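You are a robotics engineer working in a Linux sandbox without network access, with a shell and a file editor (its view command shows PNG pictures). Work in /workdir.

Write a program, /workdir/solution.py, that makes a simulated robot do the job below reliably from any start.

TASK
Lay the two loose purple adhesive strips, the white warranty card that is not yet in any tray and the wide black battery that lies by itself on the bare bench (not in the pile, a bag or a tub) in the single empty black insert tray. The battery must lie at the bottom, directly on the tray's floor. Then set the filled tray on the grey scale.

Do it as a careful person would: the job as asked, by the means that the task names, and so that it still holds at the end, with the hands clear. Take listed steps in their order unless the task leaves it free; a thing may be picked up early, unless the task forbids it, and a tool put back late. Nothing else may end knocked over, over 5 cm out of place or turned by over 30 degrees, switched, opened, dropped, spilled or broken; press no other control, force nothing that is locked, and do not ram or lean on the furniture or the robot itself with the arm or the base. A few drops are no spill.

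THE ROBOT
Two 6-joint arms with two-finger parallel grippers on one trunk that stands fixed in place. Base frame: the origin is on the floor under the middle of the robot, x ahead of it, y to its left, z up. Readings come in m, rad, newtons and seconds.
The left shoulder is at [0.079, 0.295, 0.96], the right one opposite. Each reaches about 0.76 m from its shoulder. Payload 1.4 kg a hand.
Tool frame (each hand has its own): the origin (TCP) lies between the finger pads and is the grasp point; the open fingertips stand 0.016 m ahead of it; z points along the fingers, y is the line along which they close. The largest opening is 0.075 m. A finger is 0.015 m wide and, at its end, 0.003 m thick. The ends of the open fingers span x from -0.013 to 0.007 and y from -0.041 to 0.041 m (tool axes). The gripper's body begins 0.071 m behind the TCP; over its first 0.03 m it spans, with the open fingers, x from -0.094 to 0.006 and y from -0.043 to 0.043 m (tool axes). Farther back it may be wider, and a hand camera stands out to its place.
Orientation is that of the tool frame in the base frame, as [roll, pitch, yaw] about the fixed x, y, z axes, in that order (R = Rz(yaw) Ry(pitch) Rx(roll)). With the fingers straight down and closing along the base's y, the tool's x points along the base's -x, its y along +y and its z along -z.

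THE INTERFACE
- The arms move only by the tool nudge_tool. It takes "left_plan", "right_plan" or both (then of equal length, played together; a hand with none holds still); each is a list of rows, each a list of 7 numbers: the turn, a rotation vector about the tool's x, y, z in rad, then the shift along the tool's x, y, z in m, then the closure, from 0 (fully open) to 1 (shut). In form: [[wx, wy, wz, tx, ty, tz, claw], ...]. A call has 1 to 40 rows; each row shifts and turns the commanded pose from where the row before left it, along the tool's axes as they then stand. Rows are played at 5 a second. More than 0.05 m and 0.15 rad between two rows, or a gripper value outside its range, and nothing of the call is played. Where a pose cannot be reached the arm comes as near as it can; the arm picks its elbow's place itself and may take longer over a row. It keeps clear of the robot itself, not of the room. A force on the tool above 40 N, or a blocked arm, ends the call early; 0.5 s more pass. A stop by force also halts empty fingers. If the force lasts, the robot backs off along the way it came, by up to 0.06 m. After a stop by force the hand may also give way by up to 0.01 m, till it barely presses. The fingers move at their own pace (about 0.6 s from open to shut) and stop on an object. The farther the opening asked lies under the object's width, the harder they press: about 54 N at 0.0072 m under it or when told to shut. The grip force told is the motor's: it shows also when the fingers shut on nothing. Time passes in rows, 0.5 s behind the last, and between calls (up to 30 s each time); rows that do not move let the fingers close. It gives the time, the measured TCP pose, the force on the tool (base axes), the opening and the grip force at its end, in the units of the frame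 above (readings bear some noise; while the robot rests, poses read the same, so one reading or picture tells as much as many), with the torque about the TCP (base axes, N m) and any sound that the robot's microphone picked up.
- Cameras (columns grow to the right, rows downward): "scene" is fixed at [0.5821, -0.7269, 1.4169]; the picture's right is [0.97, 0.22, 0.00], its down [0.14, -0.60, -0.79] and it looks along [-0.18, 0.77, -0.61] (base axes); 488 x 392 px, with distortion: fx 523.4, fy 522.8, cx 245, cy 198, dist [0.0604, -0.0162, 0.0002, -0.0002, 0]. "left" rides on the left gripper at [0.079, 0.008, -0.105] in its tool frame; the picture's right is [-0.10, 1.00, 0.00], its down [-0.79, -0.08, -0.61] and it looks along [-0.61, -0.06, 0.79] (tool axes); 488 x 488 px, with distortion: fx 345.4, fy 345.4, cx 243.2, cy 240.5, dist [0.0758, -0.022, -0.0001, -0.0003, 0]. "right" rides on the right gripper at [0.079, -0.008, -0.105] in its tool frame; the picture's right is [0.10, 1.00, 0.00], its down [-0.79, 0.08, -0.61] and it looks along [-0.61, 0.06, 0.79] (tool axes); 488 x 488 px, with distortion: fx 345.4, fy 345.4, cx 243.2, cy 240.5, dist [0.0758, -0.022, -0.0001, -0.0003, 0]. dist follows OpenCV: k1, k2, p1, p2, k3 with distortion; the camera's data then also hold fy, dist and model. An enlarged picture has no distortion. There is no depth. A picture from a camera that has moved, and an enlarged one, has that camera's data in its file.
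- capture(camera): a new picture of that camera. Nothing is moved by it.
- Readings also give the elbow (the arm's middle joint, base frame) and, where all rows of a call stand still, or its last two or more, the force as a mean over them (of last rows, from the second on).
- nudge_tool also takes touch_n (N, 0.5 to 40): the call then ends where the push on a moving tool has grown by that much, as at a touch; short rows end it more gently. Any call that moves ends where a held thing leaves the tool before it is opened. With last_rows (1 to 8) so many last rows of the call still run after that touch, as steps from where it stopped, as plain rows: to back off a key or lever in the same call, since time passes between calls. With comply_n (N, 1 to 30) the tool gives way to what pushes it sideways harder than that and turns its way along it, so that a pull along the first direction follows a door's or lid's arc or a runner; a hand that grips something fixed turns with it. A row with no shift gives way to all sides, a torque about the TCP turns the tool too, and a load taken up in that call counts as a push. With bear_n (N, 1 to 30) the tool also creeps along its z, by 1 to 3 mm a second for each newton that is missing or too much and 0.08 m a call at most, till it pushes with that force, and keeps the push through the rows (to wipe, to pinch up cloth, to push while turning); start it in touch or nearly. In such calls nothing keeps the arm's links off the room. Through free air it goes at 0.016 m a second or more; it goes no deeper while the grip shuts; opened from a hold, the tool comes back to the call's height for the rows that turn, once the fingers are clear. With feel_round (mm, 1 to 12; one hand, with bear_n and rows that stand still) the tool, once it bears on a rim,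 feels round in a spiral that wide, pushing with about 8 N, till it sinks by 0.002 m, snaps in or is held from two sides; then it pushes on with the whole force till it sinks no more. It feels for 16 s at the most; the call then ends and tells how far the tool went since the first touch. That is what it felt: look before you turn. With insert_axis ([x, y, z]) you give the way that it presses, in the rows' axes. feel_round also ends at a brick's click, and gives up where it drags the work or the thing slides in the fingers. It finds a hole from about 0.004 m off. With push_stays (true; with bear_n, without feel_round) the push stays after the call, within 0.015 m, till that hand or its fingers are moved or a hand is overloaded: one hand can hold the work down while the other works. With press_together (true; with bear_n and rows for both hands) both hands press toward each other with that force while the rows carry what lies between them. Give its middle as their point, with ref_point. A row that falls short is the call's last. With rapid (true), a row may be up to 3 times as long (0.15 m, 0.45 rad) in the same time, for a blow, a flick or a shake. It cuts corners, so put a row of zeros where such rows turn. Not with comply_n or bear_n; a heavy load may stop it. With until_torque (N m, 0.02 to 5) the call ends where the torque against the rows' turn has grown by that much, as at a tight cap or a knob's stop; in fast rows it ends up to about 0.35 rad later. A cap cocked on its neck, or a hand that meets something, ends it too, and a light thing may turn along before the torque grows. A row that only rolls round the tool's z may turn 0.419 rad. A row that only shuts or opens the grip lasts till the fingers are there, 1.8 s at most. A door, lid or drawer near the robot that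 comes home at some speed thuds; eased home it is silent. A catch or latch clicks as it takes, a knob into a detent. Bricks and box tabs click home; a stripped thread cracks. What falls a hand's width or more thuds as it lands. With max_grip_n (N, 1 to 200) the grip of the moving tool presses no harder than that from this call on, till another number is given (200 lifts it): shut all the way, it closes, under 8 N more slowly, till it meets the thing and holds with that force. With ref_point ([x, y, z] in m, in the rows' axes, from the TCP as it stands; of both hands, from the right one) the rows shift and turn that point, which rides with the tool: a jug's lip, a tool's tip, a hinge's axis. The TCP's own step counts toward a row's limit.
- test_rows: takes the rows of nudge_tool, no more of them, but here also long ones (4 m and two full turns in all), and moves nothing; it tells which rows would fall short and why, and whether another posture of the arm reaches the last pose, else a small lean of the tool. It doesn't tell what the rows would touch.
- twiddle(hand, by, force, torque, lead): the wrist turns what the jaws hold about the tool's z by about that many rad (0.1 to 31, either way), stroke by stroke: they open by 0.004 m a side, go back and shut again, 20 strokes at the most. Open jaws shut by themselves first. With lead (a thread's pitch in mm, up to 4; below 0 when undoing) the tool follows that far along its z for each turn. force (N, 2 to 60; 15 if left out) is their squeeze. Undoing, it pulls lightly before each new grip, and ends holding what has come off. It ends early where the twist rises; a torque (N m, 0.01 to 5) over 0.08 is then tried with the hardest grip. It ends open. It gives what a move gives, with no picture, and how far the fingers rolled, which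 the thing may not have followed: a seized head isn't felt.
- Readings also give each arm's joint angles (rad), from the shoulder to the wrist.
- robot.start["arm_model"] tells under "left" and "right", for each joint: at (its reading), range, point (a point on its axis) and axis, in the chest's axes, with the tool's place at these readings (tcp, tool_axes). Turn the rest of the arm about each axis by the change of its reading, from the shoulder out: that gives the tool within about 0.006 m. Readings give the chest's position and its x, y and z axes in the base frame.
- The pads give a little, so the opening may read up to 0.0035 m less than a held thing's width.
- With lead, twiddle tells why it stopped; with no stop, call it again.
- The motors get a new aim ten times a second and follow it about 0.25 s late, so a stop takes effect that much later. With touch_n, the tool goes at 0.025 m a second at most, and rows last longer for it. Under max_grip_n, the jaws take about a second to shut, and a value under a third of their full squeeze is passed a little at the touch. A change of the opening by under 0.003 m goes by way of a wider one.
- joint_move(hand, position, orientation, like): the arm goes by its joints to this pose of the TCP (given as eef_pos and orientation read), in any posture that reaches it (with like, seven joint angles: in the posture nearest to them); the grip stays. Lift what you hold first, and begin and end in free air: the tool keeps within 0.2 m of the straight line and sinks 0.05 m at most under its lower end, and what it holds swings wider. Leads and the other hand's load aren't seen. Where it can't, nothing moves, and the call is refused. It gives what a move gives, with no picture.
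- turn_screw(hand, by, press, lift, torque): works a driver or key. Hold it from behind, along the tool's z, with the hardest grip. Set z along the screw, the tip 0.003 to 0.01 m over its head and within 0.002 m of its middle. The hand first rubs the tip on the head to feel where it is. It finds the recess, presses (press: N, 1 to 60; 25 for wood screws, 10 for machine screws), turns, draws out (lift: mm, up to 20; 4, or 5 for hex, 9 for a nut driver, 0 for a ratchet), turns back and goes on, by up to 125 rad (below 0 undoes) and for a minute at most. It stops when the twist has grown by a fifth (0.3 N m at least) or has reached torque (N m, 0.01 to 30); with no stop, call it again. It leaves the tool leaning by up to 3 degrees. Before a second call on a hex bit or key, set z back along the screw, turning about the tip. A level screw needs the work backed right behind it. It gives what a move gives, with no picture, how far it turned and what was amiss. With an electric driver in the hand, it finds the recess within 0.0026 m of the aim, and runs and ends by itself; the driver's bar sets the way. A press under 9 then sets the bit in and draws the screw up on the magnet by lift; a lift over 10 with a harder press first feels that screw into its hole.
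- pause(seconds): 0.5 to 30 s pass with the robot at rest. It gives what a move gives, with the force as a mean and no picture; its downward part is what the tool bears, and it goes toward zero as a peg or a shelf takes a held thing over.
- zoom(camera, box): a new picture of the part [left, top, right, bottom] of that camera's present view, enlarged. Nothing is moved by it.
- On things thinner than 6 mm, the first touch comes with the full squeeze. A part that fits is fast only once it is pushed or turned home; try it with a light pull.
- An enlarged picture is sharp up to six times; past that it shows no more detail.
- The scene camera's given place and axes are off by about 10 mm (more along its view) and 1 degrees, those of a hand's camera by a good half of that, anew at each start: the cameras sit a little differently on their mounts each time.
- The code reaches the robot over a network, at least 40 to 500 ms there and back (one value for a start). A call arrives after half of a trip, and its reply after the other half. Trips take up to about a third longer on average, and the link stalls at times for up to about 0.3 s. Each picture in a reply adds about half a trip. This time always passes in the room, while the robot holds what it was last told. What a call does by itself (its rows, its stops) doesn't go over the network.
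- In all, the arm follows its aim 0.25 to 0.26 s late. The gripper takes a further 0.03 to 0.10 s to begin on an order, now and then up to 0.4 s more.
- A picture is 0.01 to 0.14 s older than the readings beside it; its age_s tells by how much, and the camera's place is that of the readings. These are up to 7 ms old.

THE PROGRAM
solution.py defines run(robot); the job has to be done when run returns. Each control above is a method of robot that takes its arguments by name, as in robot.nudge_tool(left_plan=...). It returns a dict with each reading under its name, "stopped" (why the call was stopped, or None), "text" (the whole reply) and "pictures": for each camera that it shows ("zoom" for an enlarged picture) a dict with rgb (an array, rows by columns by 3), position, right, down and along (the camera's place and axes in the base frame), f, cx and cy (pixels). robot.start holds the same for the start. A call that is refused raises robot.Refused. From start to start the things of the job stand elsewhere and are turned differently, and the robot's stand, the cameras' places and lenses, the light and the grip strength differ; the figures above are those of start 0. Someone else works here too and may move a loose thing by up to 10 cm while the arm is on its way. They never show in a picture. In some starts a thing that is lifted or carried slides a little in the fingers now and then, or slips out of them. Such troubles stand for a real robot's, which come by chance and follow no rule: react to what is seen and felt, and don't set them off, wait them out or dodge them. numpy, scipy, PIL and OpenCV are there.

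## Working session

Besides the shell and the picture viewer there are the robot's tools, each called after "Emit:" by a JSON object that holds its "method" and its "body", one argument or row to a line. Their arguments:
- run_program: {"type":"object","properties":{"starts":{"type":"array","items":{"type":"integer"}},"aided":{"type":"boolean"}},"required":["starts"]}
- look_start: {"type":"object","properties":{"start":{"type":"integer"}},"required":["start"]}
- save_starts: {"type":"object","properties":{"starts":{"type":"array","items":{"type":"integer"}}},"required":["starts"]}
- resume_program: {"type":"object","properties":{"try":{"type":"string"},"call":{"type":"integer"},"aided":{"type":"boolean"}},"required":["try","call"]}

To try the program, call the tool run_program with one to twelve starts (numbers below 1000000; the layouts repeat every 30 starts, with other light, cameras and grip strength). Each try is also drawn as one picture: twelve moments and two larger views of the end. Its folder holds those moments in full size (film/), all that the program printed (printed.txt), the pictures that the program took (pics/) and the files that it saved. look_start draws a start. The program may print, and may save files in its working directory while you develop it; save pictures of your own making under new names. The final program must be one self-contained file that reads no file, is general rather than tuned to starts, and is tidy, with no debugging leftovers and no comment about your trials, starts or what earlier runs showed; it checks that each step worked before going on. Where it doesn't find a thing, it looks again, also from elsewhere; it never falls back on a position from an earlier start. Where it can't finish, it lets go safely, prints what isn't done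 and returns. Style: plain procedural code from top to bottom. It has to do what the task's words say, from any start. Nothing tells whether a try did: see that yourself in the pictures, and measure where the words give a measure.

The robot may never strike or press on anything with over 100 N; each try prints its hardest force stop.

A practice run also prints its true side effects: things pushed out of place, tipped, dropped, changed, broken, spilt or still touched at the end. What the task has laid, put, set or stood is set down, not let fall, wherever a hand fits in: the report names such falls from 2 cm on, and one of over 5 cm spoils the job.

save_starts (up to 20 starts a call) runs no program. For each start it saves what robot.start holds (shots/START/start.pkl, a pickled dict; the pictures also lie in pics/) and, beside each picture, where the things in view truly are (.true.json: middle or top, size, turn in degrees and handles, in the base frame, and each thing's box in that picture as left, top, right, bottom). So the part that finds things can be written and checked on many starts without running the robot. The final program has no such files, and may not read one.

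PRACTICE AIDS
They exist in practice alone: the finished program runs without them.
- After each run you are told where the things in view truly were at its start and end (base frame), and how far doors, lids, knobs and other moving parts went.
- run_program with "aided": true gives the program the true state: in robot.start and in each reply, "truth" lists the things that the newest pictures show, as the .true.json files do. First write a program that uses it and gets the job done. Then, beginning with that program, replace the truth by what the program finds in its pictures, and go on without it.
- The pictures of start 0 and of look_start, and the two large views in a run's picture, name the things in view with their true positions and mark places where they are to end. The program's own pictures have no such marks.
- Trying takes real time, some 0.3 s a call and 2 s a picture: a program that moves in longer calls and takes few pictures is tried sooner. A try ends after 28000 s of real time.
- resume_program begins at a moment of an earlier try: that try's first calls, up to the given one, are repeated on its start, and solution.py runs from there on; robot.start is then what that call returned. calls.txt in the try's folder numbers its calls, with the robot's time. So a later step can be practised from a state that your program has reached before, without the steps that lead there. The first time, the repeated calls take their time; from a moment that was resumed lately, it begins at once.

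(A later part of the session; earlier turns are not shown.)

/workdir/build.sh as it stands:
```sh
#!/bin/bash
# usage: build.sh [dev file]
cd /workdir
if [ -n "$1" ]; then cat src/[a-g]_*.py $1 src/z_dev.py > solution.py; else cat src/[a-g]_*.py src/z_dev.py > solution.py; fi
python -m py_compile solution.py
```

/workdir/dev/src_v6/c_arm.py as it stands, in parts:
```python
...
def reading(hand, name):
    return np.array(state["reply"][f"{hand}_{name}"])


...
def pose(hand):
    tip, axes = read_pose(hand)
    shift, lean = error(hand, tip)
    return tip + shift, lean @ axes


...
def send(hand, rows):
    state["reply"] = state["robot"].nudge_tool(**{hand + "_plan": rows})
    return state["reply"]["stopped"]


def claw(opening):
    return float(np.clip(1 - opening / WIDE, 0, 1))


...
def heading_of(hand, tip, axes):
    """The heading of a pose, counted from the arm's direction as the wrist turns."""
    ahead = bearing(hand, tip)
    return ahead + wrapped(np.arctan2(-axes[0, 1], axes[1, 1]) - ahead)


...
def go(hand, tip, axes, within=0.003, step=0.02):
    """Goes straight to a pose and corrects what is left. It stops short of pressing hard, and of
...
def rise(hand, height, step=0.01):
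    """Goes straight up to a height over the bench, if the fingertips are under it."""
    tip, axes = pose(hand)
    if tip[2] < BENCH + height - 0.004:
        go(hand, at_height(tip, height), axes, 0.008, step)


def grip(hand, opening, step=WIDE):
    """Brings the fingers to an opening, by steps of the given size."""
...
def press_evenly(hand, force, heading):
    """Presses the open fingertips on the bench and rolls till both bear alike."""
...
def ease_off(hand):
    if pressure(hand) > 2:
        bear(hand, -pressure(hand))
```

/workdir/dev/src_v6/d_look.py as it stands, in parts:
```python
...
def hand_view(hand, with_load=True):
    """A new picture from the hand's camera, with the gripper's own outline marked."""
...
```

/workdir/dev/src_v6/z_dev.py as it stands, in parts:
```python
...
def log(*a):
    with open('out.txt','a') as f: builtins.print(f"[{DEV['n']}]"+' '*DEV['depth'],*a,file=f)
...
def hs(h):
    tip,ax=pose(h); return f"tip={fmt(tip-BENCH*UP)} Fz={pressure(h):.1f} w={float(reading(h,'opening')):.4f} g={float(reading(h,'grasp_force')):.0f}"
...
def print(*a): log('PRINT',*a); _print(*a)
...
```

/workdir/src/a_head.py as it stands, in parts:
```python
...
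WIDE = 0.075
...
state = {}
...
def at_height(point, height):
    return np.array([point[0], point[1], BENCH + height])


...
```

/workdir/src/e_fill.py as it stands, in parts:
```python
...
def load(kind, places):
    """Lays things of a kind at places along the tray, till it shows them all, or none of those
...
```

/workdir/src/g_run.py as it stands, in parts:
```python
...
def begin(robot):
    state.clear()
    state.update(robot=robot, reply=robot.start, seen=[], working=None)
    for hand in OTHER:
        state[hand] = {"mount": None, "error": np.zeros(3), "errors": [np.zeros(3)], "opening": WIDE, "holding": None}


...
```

View /workdir/view/m.png

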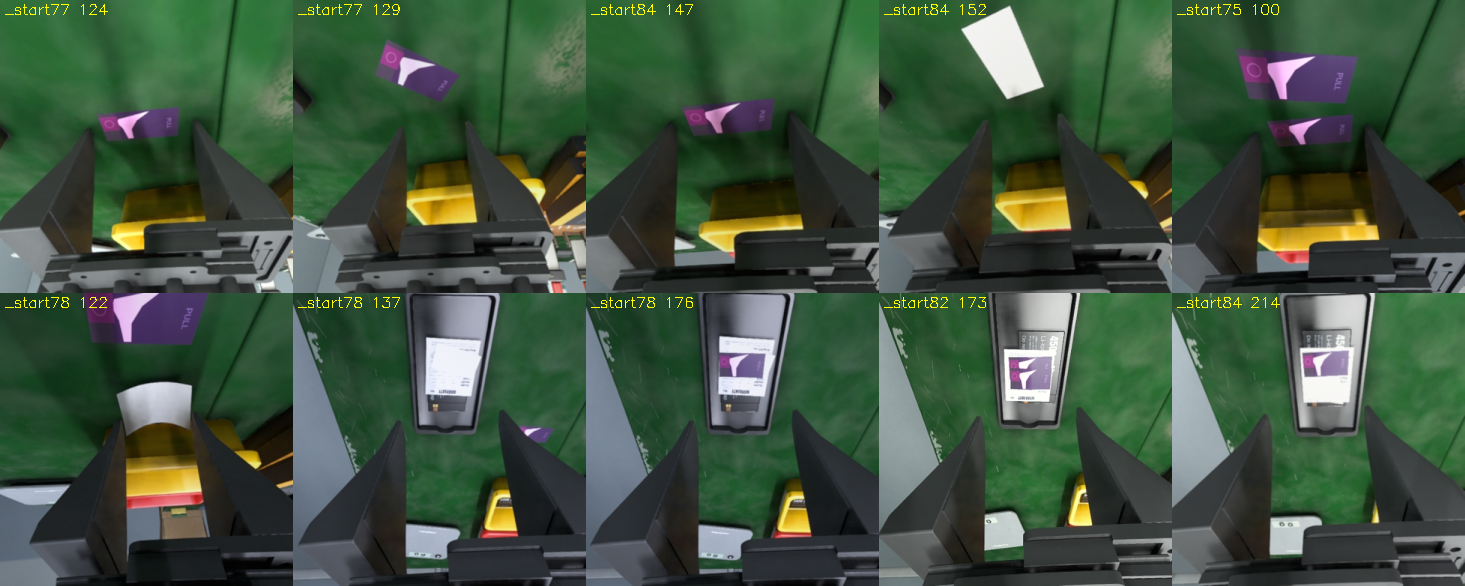

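```bash
cd /workdir && cat > dev/x23.py <<'E'
def strips():
    return ' '.join(f"{t['centre']} top{t['top_z']} cz{[c[2] for c in t['own_corners']]}" for t in DEV.get('last',[]) if t['name']=='adhesive strip' and t['centre'][0]>0.45)
def run(robot):
    begin(robot); hand='left'; state[hand]['opening']=0.045
    for _ in range(2): hand_view(hand); log(hs(hand),strips())
E
./build.sh dev/x23.py; sed -n 122,131p runs/064_start77/calls.txt;  sed -n 146,154p runs/064_start84/calls.txt
```

```text
122 279.5 s nudge_tool
123 281.4 s nudge_tool
124 281.9 s capture
125 296.6 s nudge_tool
126 298.6 s nudge_tool
127 300.7 s nudge_tool
128 302.7 s nudge_tool
129 303.1 s capture
130 307.4 s nudge_tool
131 309.0 s nudge_tool
146 260.0 s nudge_tool
147 260.2 s capture
148 268.1 s nudge_tool
149 269.8 s nudge_tool
150 271.7 s nudge_tool
151 273.3 s nudge_tool
152 273.5 s capture
153 277.4 s nudge_tool
154 278.7 s nudge_tool
```

Emit:
{"method": "resume_program", "body": {
  "try": "064_start77",
  "call": 126,
  "aided": true
}}

```text
start 77: the program ran to its end; ended at 301 s after 3 calls; force stops 0; side effects: none; picture: runs/065_start77/film.png
truly, at the start (base frame, m): wide battery middle [0.481, -0.057, 0.762], turned -45.0 degrees; insert top [0.359, 0.079, 0.762], turned -45.0 degrees; adhesive strip middle [0.534, 0.11, 0.76], its own corners [[0.503, 0.104, 0.76], [0.522, 0.08, 0.76], [0.565, 0.116, 0.76], [0.546, 0.139, 0.76]], 100% lying open; adhesive strip middle [0.569, 0.081, 0.76], its own corners [[0.54, 0.07, 0.76], [0.562, 0.05, 0.76], [0.599, 0.093, 0.76], [0.576, 0.112, 0.76]], 100% lying open; warranty card middle [0.488, 0.163, 0.76], its own corners [[0.44, 0.156, 0.76], [0.489, 0.114, 0.76], [0.536, 0.17, 0.76], [0.487, 0.211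, 0.76]], 100% lying open; insert tray middle [0.361, 0.078, 0.767], turned -45.0 degrees; check scale middle [0.61, -0.285, 0.769], turned -104.0 degrees; check scale tare button middle [0.537, -0.32, 0.779], slid to -0.0 (shut 0.0, open 0.002); returns tub middle [0.661, 0.011, 0.785], turned -45.0 degrees; phone battery middle [0.645, 0.027, 0.765], turned 45.0 degrees; phone battery middle [0.677, -0.006, 0.765], turned 46.0 degrees; rejects tub middle [0.76, -0.088, 0.785], turned -45.0 degrees; phone battery middle [0.566, 0.37, 0.821], turned -173.0 degrees; phone battery middle [0.568, 0.37, 0.816], turned -170.0 degrees
truly, at the end (base frame, m): wide battery middle [0.36, 0.08, 0.764], turned -45.0 degrees; adhesive strip middle [0.519, 0.118, 0.76], its own corners [[0.491, 0.131, 0.76], [0.492, 0.101, 0.76], [0.548, 0.104, 0.76], [0.547, 0.134, 0.76]], 100% lying open; adhesive strip middle [0.348, 0.088, 0.767], its own corners [[0.318, 0.078, 0.767], [0.339, 0.057, 0.767], [0.379, 0.097, 0.767], [0.357, 0.118, 0.767]], 100% lying open; warranty card middle [0.358, 0.079, 0.766], its own corners [[0.356, 0.127, 0.766], [0.31, 0.082, 0.766], [0.361, 0.031, 0.766], [0.406, 0.076, 0.766]], 100% lying open; insert tray middle [0.361, 0.078, 0.767], turned -45.0 degrees; check scale middle [0.61, -0.285, 0.769], turned -104.0 degrees; phone battery middle [0.645, 0.027, 0.765], turned 45.0 degrees; returns tub middle [0.661, 0.011, 0.785], turned -45.0 degrees; phone battery middle [0.677, -0.006, 0.765], turned 46.0 degrees; packed carton middle [0.798, 0.151, 0.791], turned -50.0 degrees; packed carton middle [0.796, 0.156, 0.811], turned -55.0 degrees; packed carton middle [0.799, 0.156, 0.77], turned -53.0 degrees; rejects tub middle [0.76, -0.088, 0.785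], turned -45.0 degrees; check scale tare button middle [0.537, -0.32, 0.779], slid to -0.0 (shut 0.0, open 0.002)
truly, parts that move: check scale tare button slides from 0 (shut) to 2 (open) mm: -0 at the start, -0 to -0 on the way, -0 at the end
```

Emit:
{"method": "resume_program", "body": {
  "try": "064_start84",
  "call": 149,
  "aided": true
}}

```text
start 84: the program ran to its end; ended at 271 s after 3 calls; force stops 0; side effects: none; picture: runs/066_start84/film.png
truly, at the start (base frame, m): wide battery middle [0.481, -0.057, 0.762], turned -45.0 degrees; insert top [0.359, 0.079, 0.762], turned -45.0 degrees; adhesive strip middle [0.534, 0.11, 0.76], its own corners [[0.503, 0.104, 0.76], [0.522, 0.08, 0.76], [0.565, 0.116, 0.76], [0.546, 0.139, 0.76]], 100% lying open; adhesive strip middle [0.569, 0.081, 0.76], its own corners [[0.54, 0.07, 0.76], [0.562, 0.05, 0.76], [0.599, 0.093, 0.76], [0.576, 0.112, 0.76]], 100% lying open; warranty card middle [0.488, 0.163, 0.76], its own corners [[0.44, 0.156, 0.76], [0.489, 0.114, 0.76], [0.536, 0.17, 0.76], [0.487, 0.211, 0.76]], 100% lying open; insert tray middle [0.361, 0.078, 0.767], turned -45.0 degrees; check scale middle [0.58, -0.266, 0.769], turned -132.0 degrees; check scale tare button middle [0.499, -0.262, 0.779], slid to -0.0 (shut 0.0, open 0.002); returns tub middle [0.661, 0.011, 0.785], turned -45.0 degrees; phone battery middle [0.645, 0.027, 0.765], turned 45.0 degrees; phone battery middle [0.677, -0.006, 0.765], turned 46.0 degrees; phone battery middle [0.566, 0.37, 0.821], turned -173.0 degrees; phone battery middle [0.568, 0.37, 0.816], turned -170.0 degrees; phone battery middle [0.567, 0.366, 0.807], turned -165.0 degrees; phone battery middle [0.569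, 0.369, 0.812], turned -169.0 degrees; phone battery middle [0.571, 0.367, 0.803], turned -164.0 degrees
truly, at the end (base frame, m): wide battery middle [0.356, 0.082, 0.764], turned -45.0 degrees; insert top [0.359, 0.079, 0.762], turned -45.0 degrees; adhesive strip middle [0.514, 0.121, 0.76], its own corners [[0.546, 0.118, 0.76], [0.529, 0.093, 0.76], [0.483, 0.124, 0.76], [0.499, 0.149, 0.761]], 100% lying open; adhesive strip middle [0.348, 0.09, 0.767], its own corners [[0.318, 0.081, 0.767], [0.339, 0.059, 0.767], [0.379, 0.099, 0.767], [0.357, 0.12, 0.767]], 100% lying open; warranty card middle [0.361, 0.078, 0.766], its own corners [[0.359, 0.127, 0.766], [0.313, 0.083, 0.766], [0.362, 0.03, 0.766], [0.409, 0.074, 0.766]], 100% lying open; insert tray middle [0.36, 0.078, 0.767], turned -45.0 degrees; check scale middle [0.58, -0.266, 0.769], turned -132.0 degrees; phone battery middle [0.645, 0.027, 0.765], turned 45.0 degrees; returns tub middle [0.661, 0.011, 0.785], turned -45.0 degrees; phone battery middle [0.677, -0.006, 0.765], turned 46.0 degrees; phone battery middle [0.571, 0.357, 0.776], turned -151.0 degrees; phone battery middle [0.571, 0.358, 0.771], turned -150.0 degrees; phone battery middle [0.571, 0.359, 0.785], turned -157.0 degrees; phone battery middle [0.571, 0.359, 0.78], turned -154.0 degrees; phone battery middle [0.571, 0.361, 0.789], turned -157.0 degrees; phone battery middle [0.571, 0.363, 0.794], turned -156.0 degrees
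truly, parts that move: check scale tare button slides from 0 (shut) to 2 (open) mm: -0 at the start, -0 to -0 on the way, -0 at the end
```

```bash
cd /workdir && cat runs/065_*/out.txt runs/066_*/out.txt | grep -v END | cut -c1-200
```

```text
[1] tip=[0.536,0.101,0.005] Fz=2.5 w=0.0453 g=0 [0.519, 0.118, 0.76] top0.76 cz[0.76, 0.76, 0.76, 0.76]
[2] tip=[0.536,0.101,0.005] Fz=2.5 w=0.0453 g=0 [0.519, 0.118, 0.76] top0.76 cz[0.76, 0.76, 0.76, 0.76]
[1] tip=[0.533,0.106,0.002] Fz=3.4 w=0.0453 g=0 [0.514, 0.121, 0.76] top0.761 cz[0.76, 0.76, 0.76, 0.761]
[2] tip=[0.533,0.106,0.002] Fz=3.4 w=0.0453 g=0 [0.514, 0.121, 0.76] top0.761 cz[0.76, 0.76, 0.76, 0.761]
```

```bash
cd /workdir && python - <<'E'
import re,glob
for r in sorted(glob.glob('runs/064_*')+glob.glob('runs/056_*')):
    T={int(l.split()[0]):float(l.split()[1]) for l in open(r+'/calls.txt') if l[0].isdigit()}
    ns=[int(m) for m in re.findall(r'\[(\d+)\] *< stand_by',open(r+'/out.txt').read())]
    print(r[5:],[round(T[n+1]-T[n],1) for n in ns])
E
```

```text
056_start50 [2.4, 2.3, 4.4, 9.3, 4.1]
056_start56 [2.3, 4.5, 4.4, 4.5, 9.3]
056_start57 [2.2, 2.4, 3.4, 4.8]
056_start59 [2.6, 3.9, 4.9, 3.3]
056_start66 [2.6, 4.3, 4.7, 4.8]
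056_start67 [2.2, 5.1, 3.5, 3.7, 4.3]
056_start71 [2.2, 3.5, 3.5, 3.7, 3.7]
056_start72 [1.9, 4.4, 2.8, 3.5]
064_start73 [2.2, 4.8, 7.0, 9.0]
064_start74 [2.6, 7.2, 11.7, 15.1]
064_start75 [2.1, 6.0, 7.2, 9.6, 8.1]
064_start76 [2.1, 4.8, 13.4, 8.4]
064_start77 [2.4, 12.3, 13.5, 14.7, 13.4]
064_start78 [2.0, 5.4, 8.5, 8.1]
064_start79 [2.2, 10.6, 10.0, 9.3]
064_start80 [2.5, 9.5, 9.3, 9.3]
064_start81 [2.4, 9.2, 14.2, 17.8]
064_start82 [2.2, 4.7, 8.3, 19.3]
064_start83 [2.0, 13.8, 8.4, 18.6]
064_start84 [2.3, 13.3, 9.9, 7.9, 13.6]
```

```bash
cd /workdir && cat > dev/x23.py <<'E'
def strips():
    return ' '.join(f"{t['centre']} top{t['top_z']} {t['own_corners']}" for t in DEV.get('last',[]) if t['name']=='adhesive strip' and t['centre'][0]>0.45)
def run(robot):
    begin(robot); hand='left'; state[hand]['opening']=0.045
    now=float(reading(hand,'opening')); opening=0.045
    widths = np.linspace(now, opening, int(abs(opening - now) / 0.001) + 2)[1:]
    for a,b in ((0,19),(19,21),(21,23),(23,25),(25,27),(27,30)):
        send(hand, [[0] * 6 + [claw(width)] for width in widths[a:b]])
        hand_view(hand); log(f"{widths[b-1]:.4f} t{state['reply']['time_s']}",hs(hand),strips())
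E
./build.sh dev/x23.py
```

```text
(no output)
```

Emit:
{"method": "resume_program", "body": {
  "try": "064_start77",
  "call": 124,
  "aided": true
}}

```text
start 77: the program ran to its end; ended at 308 s after 13 calls; force stops 0; side effects: strip is still touched; picture: runs/067_start77/film.png
truly, at the start (base frame, m): wide battery middle [0.481, -0.057, 0.762], turned -45.0 degrees; insert top [0.359, 0.079, 0.762], turned -45.0 degrees; adhesive strip middle [0.534, 0.11, 0.76], its own corners [[0.503, 0.104, 0.76], [0.522, 0.08, 0.76], [0.565, 0.116, 0.76], [0.546, 0.139, 0.76]], 100% lying open; adhesive strip middle [0.569, 0.081, 0.76], its own corners [[0.54, 0.07, 0.76], [0.562, 0.05, 0.76], [0.599, 0.093, 0.76], [0.576, 0.112, 0.76]], 100% lying open; warranty card middle [0.488, 0.163, 0.76], its own corners [[0.44, 0.156, 0.76], [0.489, 0.114, 0.76], [0.536, 0.17, 0.76], [0.487, 0.211, 0.76]], 100% lying open; insert tray middle [0.361, 0.078, 0.767], turned -45.0 degrees; check scale middle [0.61, -0.285, 0.769], turned -104.0 degrees; check scale tare button middle [0.537, -0.32, 0.779], slid to -0.0 (shut 0.0, open 0.002); returns tub middle [0.661, 0.011, 0.785], turned -45.0 degrees; phone battery middle [0.645, 0.027, 0.765], turned 45.0 degrees; phone battery middle [0.677, -0.006, 0.765], turned 46.0 degrees; rejects tub middle [0.76, -0.088, 0.785], turned -45.0 degrees; phone battery middle [0.566, 0.37, 0.821], turned -173.0 degrees; phone battery middle [0.568, 0.37, 0.816], turned -170.0 degrees
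truly, at the end (base frame, m): wide battery middle [0.36, 0.08, 0.764], turned -45.0 degrees; adhesive strip middle [0.534, 0.112, 0.772], its own corners [[0.508, 0.108, 0.761], [0.527, 0.085, 0.766], [0.56, 0.115, 0.763], [0.541, 0.138, 0.763]], 91% lying open; adhesive strip middle [0.348, 0.088, 0.767], its own corners [[0.318, 0.078, 0.767], [0.339, 0.057, 0.767], [0.379, 0.097, 0.767], [0.357, 0.118, 0.767]], 100% lying open; warranty card middle [0.358, 0.079, 0.766], its own corners [[0.356, 0.127, 0.766], [0.31, 0.082, 0.766], [0.361, 0.031, 0.766], [0.406, 0.076, 0.766]], 100% lying open; insert tray middle [0.361, 0.078, 0.767], turned -45.0 degrees; check scale middle [0.61, -0.285, 0.769], turned -104.0 degrees; phone battery middle [0.645, 0.027, 0.765], turned 45.0 degrees; returns tub middle [0.661, 0.011, 0.785], turned -45.0 degrees; phone battery middle [0.677, -0.006, 0.765], turned 46.0 degrees; packed carton middle [0.798, 0.151, 0.791], turned -50.0 degrees; packed carton middle [0.796, 0.156, 0.811], turned -55.0 degrees; packed carton middle [0.799, 0.156, 0.77], turned -53.0 degrees; rejects tub middle [0.76, -0.088, 0.785], turned -45.0 degrees; check scale tare button middle [0.537, -0.32, 0.779], slid to -0.0 (shut 0.0, open 0.002)
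truly, parts that move: check scale tare button slides from 0 (shut) to 2 (open) mm: -0 at the start, -0 to -0 on the way, -0 at the end
```

Emit:
{"method": "resume_program", "body": {
  "try": "064_start84",
  "call": 147,
  "aided": true
}}

```text
start 84: the program ran to its end; ended at 283 s after 13 calls; force stops 0; side effects: strip is still touched; picture: runs/068_start84/film.png
truly, at the start (base frame, m): wide battery middle [0.481, -0.057, 0.762], turned -45.0 degrees; insert top [0.359, 0.079, 0.762], turned -45.0 degrees; adhesive strip middle [0.534, 0.11, 0.76], its own corners [[0.503, 0.104, 0.76], [0.522, 0.08, 0.76], [0.565, 0.116, 0.76], [0.546, 0.139, 0.76]], 100% lying open; adhesive strip middle [0.569, 0.081, 0.76], its own corners [[0.54, 0.07, 0.76], [0.562, 0.05, 0.76], [0.599, 0.093, 0.76], [0.576, 0.112, 0.76]], 100% lying open; warranty card middle [0.488, 0.163, 0.76], its own corners [[0.44, 0.156, 0.76], [0.489, 0.114, 0.76], [0.536, 0.17, 0.76], [0.487, 0.211, 0.76]], 100% lying open; insert tray middle [0.361, 0.078, 0.767], turned -45.0 degrees; check scale middle [0.58, -0.266, 0.769], turned -132.0 degrees; check scale tare button middle [0.499, -0.262, 0.779], slid to -0.0 (shut 0.0, open 0.002); returns tub middle [0.661, 0.011, 0.785], turned -45.0 degrees; phone battery middle [0.645, 0.027, 0.765], turned 45.0 degrees; phone battery middle [0.677, -0.006, 0.765], turned 46.0 degrees; phone battery middle [0.566, 0.37, 0.821], turned -173.0 degrees; phone battery middle [0.568, 0.37, 0.816], turned -170.0 degrees; phone battery middle [0.567, 0.366, 0.807], turned -165.0 degrees; phone battery middle [0.569, 0.369, 0.812], turned -169.0 degrees; phone battery middle [0.571, 0.367, 0.803], turned -164.0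 degrees
truly, at the end (base frame, m): wide battery middle [0.356, 0.082, 0.764], turned -45.0 degrees; insert top [0.359, 0.079, 0.762], turned -45.0 degrees; adhesive strip middle [0.529, 0.11, 0.776], its own corners [[0.506, 0.103, 0.763], [0.522, 0.083, 0.779], [0.556, 0.109, 0.774], [0.54, 0.13, 0.76]], 79% lying open; adhesive strip middle [0.348, 0.09, 0.767], its own corners [[0.318, 0.081, 0.767], [0.339, 0.059, 0.767], [0.379, 0.099, 0.767], [0.357, 0.12, 0.767]], 100% lying open; warranty card middle [0.361, 0.078, 0.766], its own corners [[0.359, 0.127, 0.766], [0.313, 0.083, 0.766], [0.362, 0.03, 0.766], [0.409, 0.074, 0.766]], 100% lying open; insert tray middle [0.36, 0.078, 0.767], turned -45.0 degrees; check scale middle [0.58, -0.266, 0.769], turned -132.0 degrees; phone battery middle [0.645, 0.027, 0.765], turned 45.0 degrees; returns tub middle [0.661, 0.011, 0.785], turned -45.0 degrees; phone battery middle [0.677, -0.006, 0.765], turned 46.0 degrees; phone battery middle [0.571, 0.357, 0.776], turned -151.0 degrees; phone battery middle [0.571, 0.358, 0.771], turned -150.0 degrees; phone battery middle [0.571, 0.359, 0.785], turned -157.0 degrees; phone battery middle [0.571, 0.359, 0.78], turned -154.0 degrees; phone battery middle [0.571, 0.361, 0.789], turned -157.0 degrees; phone battery middle [0.571, 0.363, 0.794], turned -156.0 degrees
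truly, parts that move: check scale tare button slides from 0 (shut) to 2 (open) mm: -0 at the start, -0 to -0 on the way, -0 at the end
```

```bash
cd /workdir && cat runs/067_*/out.txt runs/068_*/out.txt | grep -v END | sed 's/0\.\([0-9]\)/.\1/g; s/, /,/g' | cut -c1-220
```

```text
[2] .0566 t287.9 tip=[.535,.102,.004] Fz=6.9 w=.0567 g=2 [.534,.111,.763] top.766 [[.504,.105,.761],[.523,.082,.761],[.565,.118,.76],[.545,.141,.761]]
[4] .0547 t291.2 tip=[.535,.102,.004] Fz=4.7 w=.0539 g=0 [.534,.112,.767] top.772 [[.505,.105,.76],[.525,.083,.765],[.563,.117,.762],[.544,.14,.761]]
[6] .0527 t293.9 tip=[.535,.101,.004] Fz=5.0 w=.0523 g=2 [.533,.112,.768] top.776 [[.505,.105,.76],[.525,.083,.767],[.562,.117,.763],[.543,.14,.76]]
[8] .0508 t296.4 tip=[.535,.101,.004] Fz=5.8 w=.0490 g=0 [.534,.112,.77] top.777 [[.506,.106,.761],[.525,.084,.767],[.562,.116,.763],[.543,.14,.763]]
[10] .0489 t299.3 tip=[.535,.102,.004] Fz=6.1 w=.0519 g=0 [.534,.112,.771] top.779 [[.507,.107,.761],[.526,.084,.766],[.561,.115,.763],[.542,.139,.763]]
[12] .0460 t307.5 tip=[.535,.102,.004] Fz=4.6 w=.0453 g=1 [.534,.112,.772] top.78 [[.508,.108,.761],[.527,.085,.766],[.56,.115,.763],[.541,.138,.763]]
[2] .0567 t266.6 tip=[.532,.106,.001] Fz=4.7 w=.0570 g=0 [.534,.11,.763] top.765 [[.503,.104,.761],[.522,.081,.76],[.565,.115,.76],[.546,.139,.761]]
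[4] .0547 t269.1 tip=[.532,.106,.001] Fz=4.2 w=.0555 g=0 [.533,.111,.772] top.782 [[.506,.101,.761],[.521,.083,.779],[.564,.116,.773],[.546,.137,.76]]
[6] .0528 t271.7 tip=[.531,.105,.001] Fz=4.9 w=.0523 g=0 [.531,.111,.774] top.785 [[.505,.102,.762],[.521,.083,.779],[.561,.114,.774],[.544,.135,.76]]
[8] .0508 t278.7 tip=[.531,.106,.001] Fz=4.3 w=.0499 g=0 [.53,.111,.775] top.787 [[.505,.102,.763],[.521,.083,.779],[.559,.113,.774],[.543,.133,.76]]
[10] .0489 t28.9 tip=[.530,.105,.001] Fz=4.9 w=.0475 g=0 [.529,.111,.776] top.789 [[.505,.103,.763],[.521,.083,.779],[.558,.111,.774],[.541,.132,.76]]
[12] .0460 t282.7 tip=[.530,.105,.001] Fz=7.1 w=.0463 g=1 [.528,.109,.776] top.788 [[.503,.101,.763],[.519,.082,.78],[.557,.11,.774],[.54,.131,.76]]
```

```bash
cd /workdir && cat > dev/x27.py <<'E'
def ramp_rows(a,b,step,shift):
    w=np.linspace(a,b,int(round(abs(a-b)/step))+1)[1:]
    return [[0,0,0,shift*(-1)**i,0,0,claw(x)] for i,x in enumerate(w)]
def trial(tag):
    hand='left'
    for step in (0.001,0.002,0.0032):
        for shift in (0,1e-5,3e-4):
            out=[]
            for b in (0.059,0.043):
                if b==0.059: grip(hand,WIDE)
                t=state['reply']['time_s']; rows=ramp_rows(b+0.016,b,step,shift); s=send(hand,rows)
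                out.append(f"{len(rows)} rows {state['reply']['time_s']-t-0.2*len(rows):.1f}s w{float(reading(hand,'opening'))*1000:.1f}"+(' STOP' if s else ''))
            log('RES',tag,step,shift,' | '.join(out))
def run(robot):
    import pickle
    begin(robot); hand='left'
    L=pickle.load(open('/workdir/runs/064_start84/log.pkl','rb')); l=[x for x in L if x['n']==147][0]
    state[hand]=dict(l['hand'])
    ease_off(hand); rise(hand,0.03); tip,axes=pose(hand); heading=heading_of(hand,tip,axes)
    go(hand,at_height([0.49,0.17],0.03),axes); trial('air')
    grip(hand,WIDE); go(hand,at_height([0.49,0.17],0.003),axes,0.003,0.008); press_evenly(hand,6,heading); trial('pressed')
E
./build.sh dev/x27.py
```

```text
(no output)
```

Emit:
{"method": "resume_program", "body": {
  "try": "064_start84",
  "call": 147,
  "aided": true
}}

```text
start 84: the program ran to its end; ended at 408 s after 64 calls; force stops 0; side effects: none; picture: runs/069_start84/film.png
truly, at the start (base frame, m): wide battery middle [0.481, -0.057, 0.762], turned -45.0 degrees; insert top [0.359, 0.079, 0.762], turned -45.0 degrees; adhesive strip middle [0.534, 0.11, 0.76], its own corners [[0.503, 0.104, 0.76], [0.522, 0.08, 0.76], [0.565, 0.116, 0.76], [0.546, 0.139, 0.76]], 100% lying open; adhesive strip middle [0.569, 0.081, 0.76], its own corners [[0.54, 0.07, 0.76], [0.562, 0.05, 0.76], [0.599, 0.093, 0.76], [0.576, 0.112, 0.76]], 100% lying open; warranty card middle [0.488, 0.163, 0.76], its own corners [[0.44, 0.156, 0.76], [0.489, 0.114, 0.76], [0.536, 0.17, 0.76], [0.487, 0.211, 0.76]], 100% lying open; insert tray middle [0.361, 0.078, 0.767], turned -45.0 degrees; check scale middle [0.58, -0.266, 0.769], turned -132.0 degrees; check scale tare button middle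 [0.499, -0.262, 0.779], slid to -0.0 (shut 0.0, open 0.002); returns tub middle [0.661, 0.011, 0.785], turned -45.0 degrees; phone battery middle [0.645, 0.027, 0.765], turned 45.0 degrees; phone battery middle [0.677, -0.006, 0.765], turned 46.0 degrees; phone battery middle [0.566, 0.37, 0.821], turned -173.0 degrees; phone battery middle [0.568, 0.37, 0.816], turned -170.0 degrees; phone battery middle [0.567, 0.366, 0.807], turned -165.0 degrees; phone battery middle [0.569, 0.369, 0.812], turned -169.0 degrees; phone battery middle [0.571, 0.367, 0.803], turned -164.0 degrees
truly, at the end (base frame, m): wide battery middle [0.356, 0.082, 0.764], turned -45.0 degrees; insert top [0.359, 0.079, 0.762], turned -45.0 degrees; adhesive strip middle [0.534, 0.11, 0.76], its own corners [[0.503, 0.104, 0.76], [0.522, 0.08, 0.76], [0.565, 0.116, 0.76], [0.546, 0.139, 0.76]], 100% lying open; adhesive strip middle [0.348, 0.09, 0.767], its own corners [[0.318, 0.081, 0.767], [0.339, 0.059, 0.767], [0.379, 0.099, 0.767], [0.357, 0.12, 0.767]], 100% lying open; warranty card middle [0.361, 0.078, 0.766], its own corners [[0.359, 0.127, 0.766], [0.313, 0.083, 0.766], [0.362, 0.03, 0.766], [0.409, 0.074, 0.766]], 100% lying open; insert tray middle [0.36, 0.078, 0.767], turned -45.0 degrees; check scale middle [0.58, -0.266, 0.769], turned -132.0 degrees; phone battery middle [0.571, 0.357, 0.776], turned -151.0 degrees; phone battery middle [0.571, 0.358, 0.771], turned -150.0 degrees; phone battery middle [0.571, 0.359, 0.78], turned -154.0 degrees; phone battery middle [0.571, 0.359, 0.785], turned -157.0 degrees; phone battery middle [0.571, 0.361, 0.789], turned -157.0 degrees; phone battery middle [0.571, 0.363, 0.794], turned -156.0 degrees; phone battery middle [0.568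, 0.366, 0.762], turned -145.0 degrees; phone battery middle [0.567, 0.366, 0.807], turned -165.0 degrees; phone battery middle [0.571, 0.367, 0.798], turned -163.0 degrees
truly, parts that move: check scale tare button slides from 0 (shut) to 2 (open) mm: -0 at the start, -0 to -0 on the way, -0 at the end
```

```bash
cd /workdir && grep -h "RES\|Error" $(ls -d runs/* | tail -1)/out.txt | sed 's/.*RES //'
```

```text
air 0.001 0 16 rows 1.5s w58.9 | 16 rows 1.6s w43.0
air 0.001 1e-05 16 rows 0.7s w58.7 | 16 rows 1.0s w44.2
air 0.001 0.0003 16 rows 1.2s w58.7 | 16 rows 1.4s w42.9
air 0.002 0 8 rows 0.7s w58.9 | 8 rows 1.4s w43.0
air 0.002 1e-05 8 rows 1.2s w59.3 | 8 rows 1.1s w43.1
air 0.002 0.0003 8 rows 0.7s w59.0 | 8 rows 1.4s w42.9
air 0.0032 0 5 rows 0.7s w59.0 | 5 rows 0.7s w43.2
air 0.0032 1e-05 5 rows 0.7s w59.1 | 5 rows 0.7s w43.0
air 0.0032 0.0003 5 rows 0.7s w58.8 | 5 rows 0.7s w42.7
pressed 0.001 0 16 rows 0.8s w59.6 | 16 rows 0.7s w43.8
pressed 0.001 1e-05 16 rows 1.3s w58.8 | 16 rows 0.8s w42.9
pressed 0.001 0.0003 16 rows 2.0s w58.7 | 16 rows 1.8s w42.6
pressed 0.002 0 8 rows 0.9s w59.0 | 8 rows 1.9s w43.1
pressed 0.002 1e-05 8 rows 1.4s w58.7 | 8 rows 1.6s w42.5
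pressed 0.002 0.0003 8 rows 1.7s w59.5 | 8 rows 0.9s w43.2
pressed 0.0032 0 5 rows 1.0s w58.7 | 5 rows 0.7s w42.9
pressed 0.0032 1e-05 5 rows 1.0s w58.4 | 5 rows 0.8s w43.1
pressed 0.0032 0.0003 5 rows 0.9s w58.8 | 5 rows 0.7s w42.4
```

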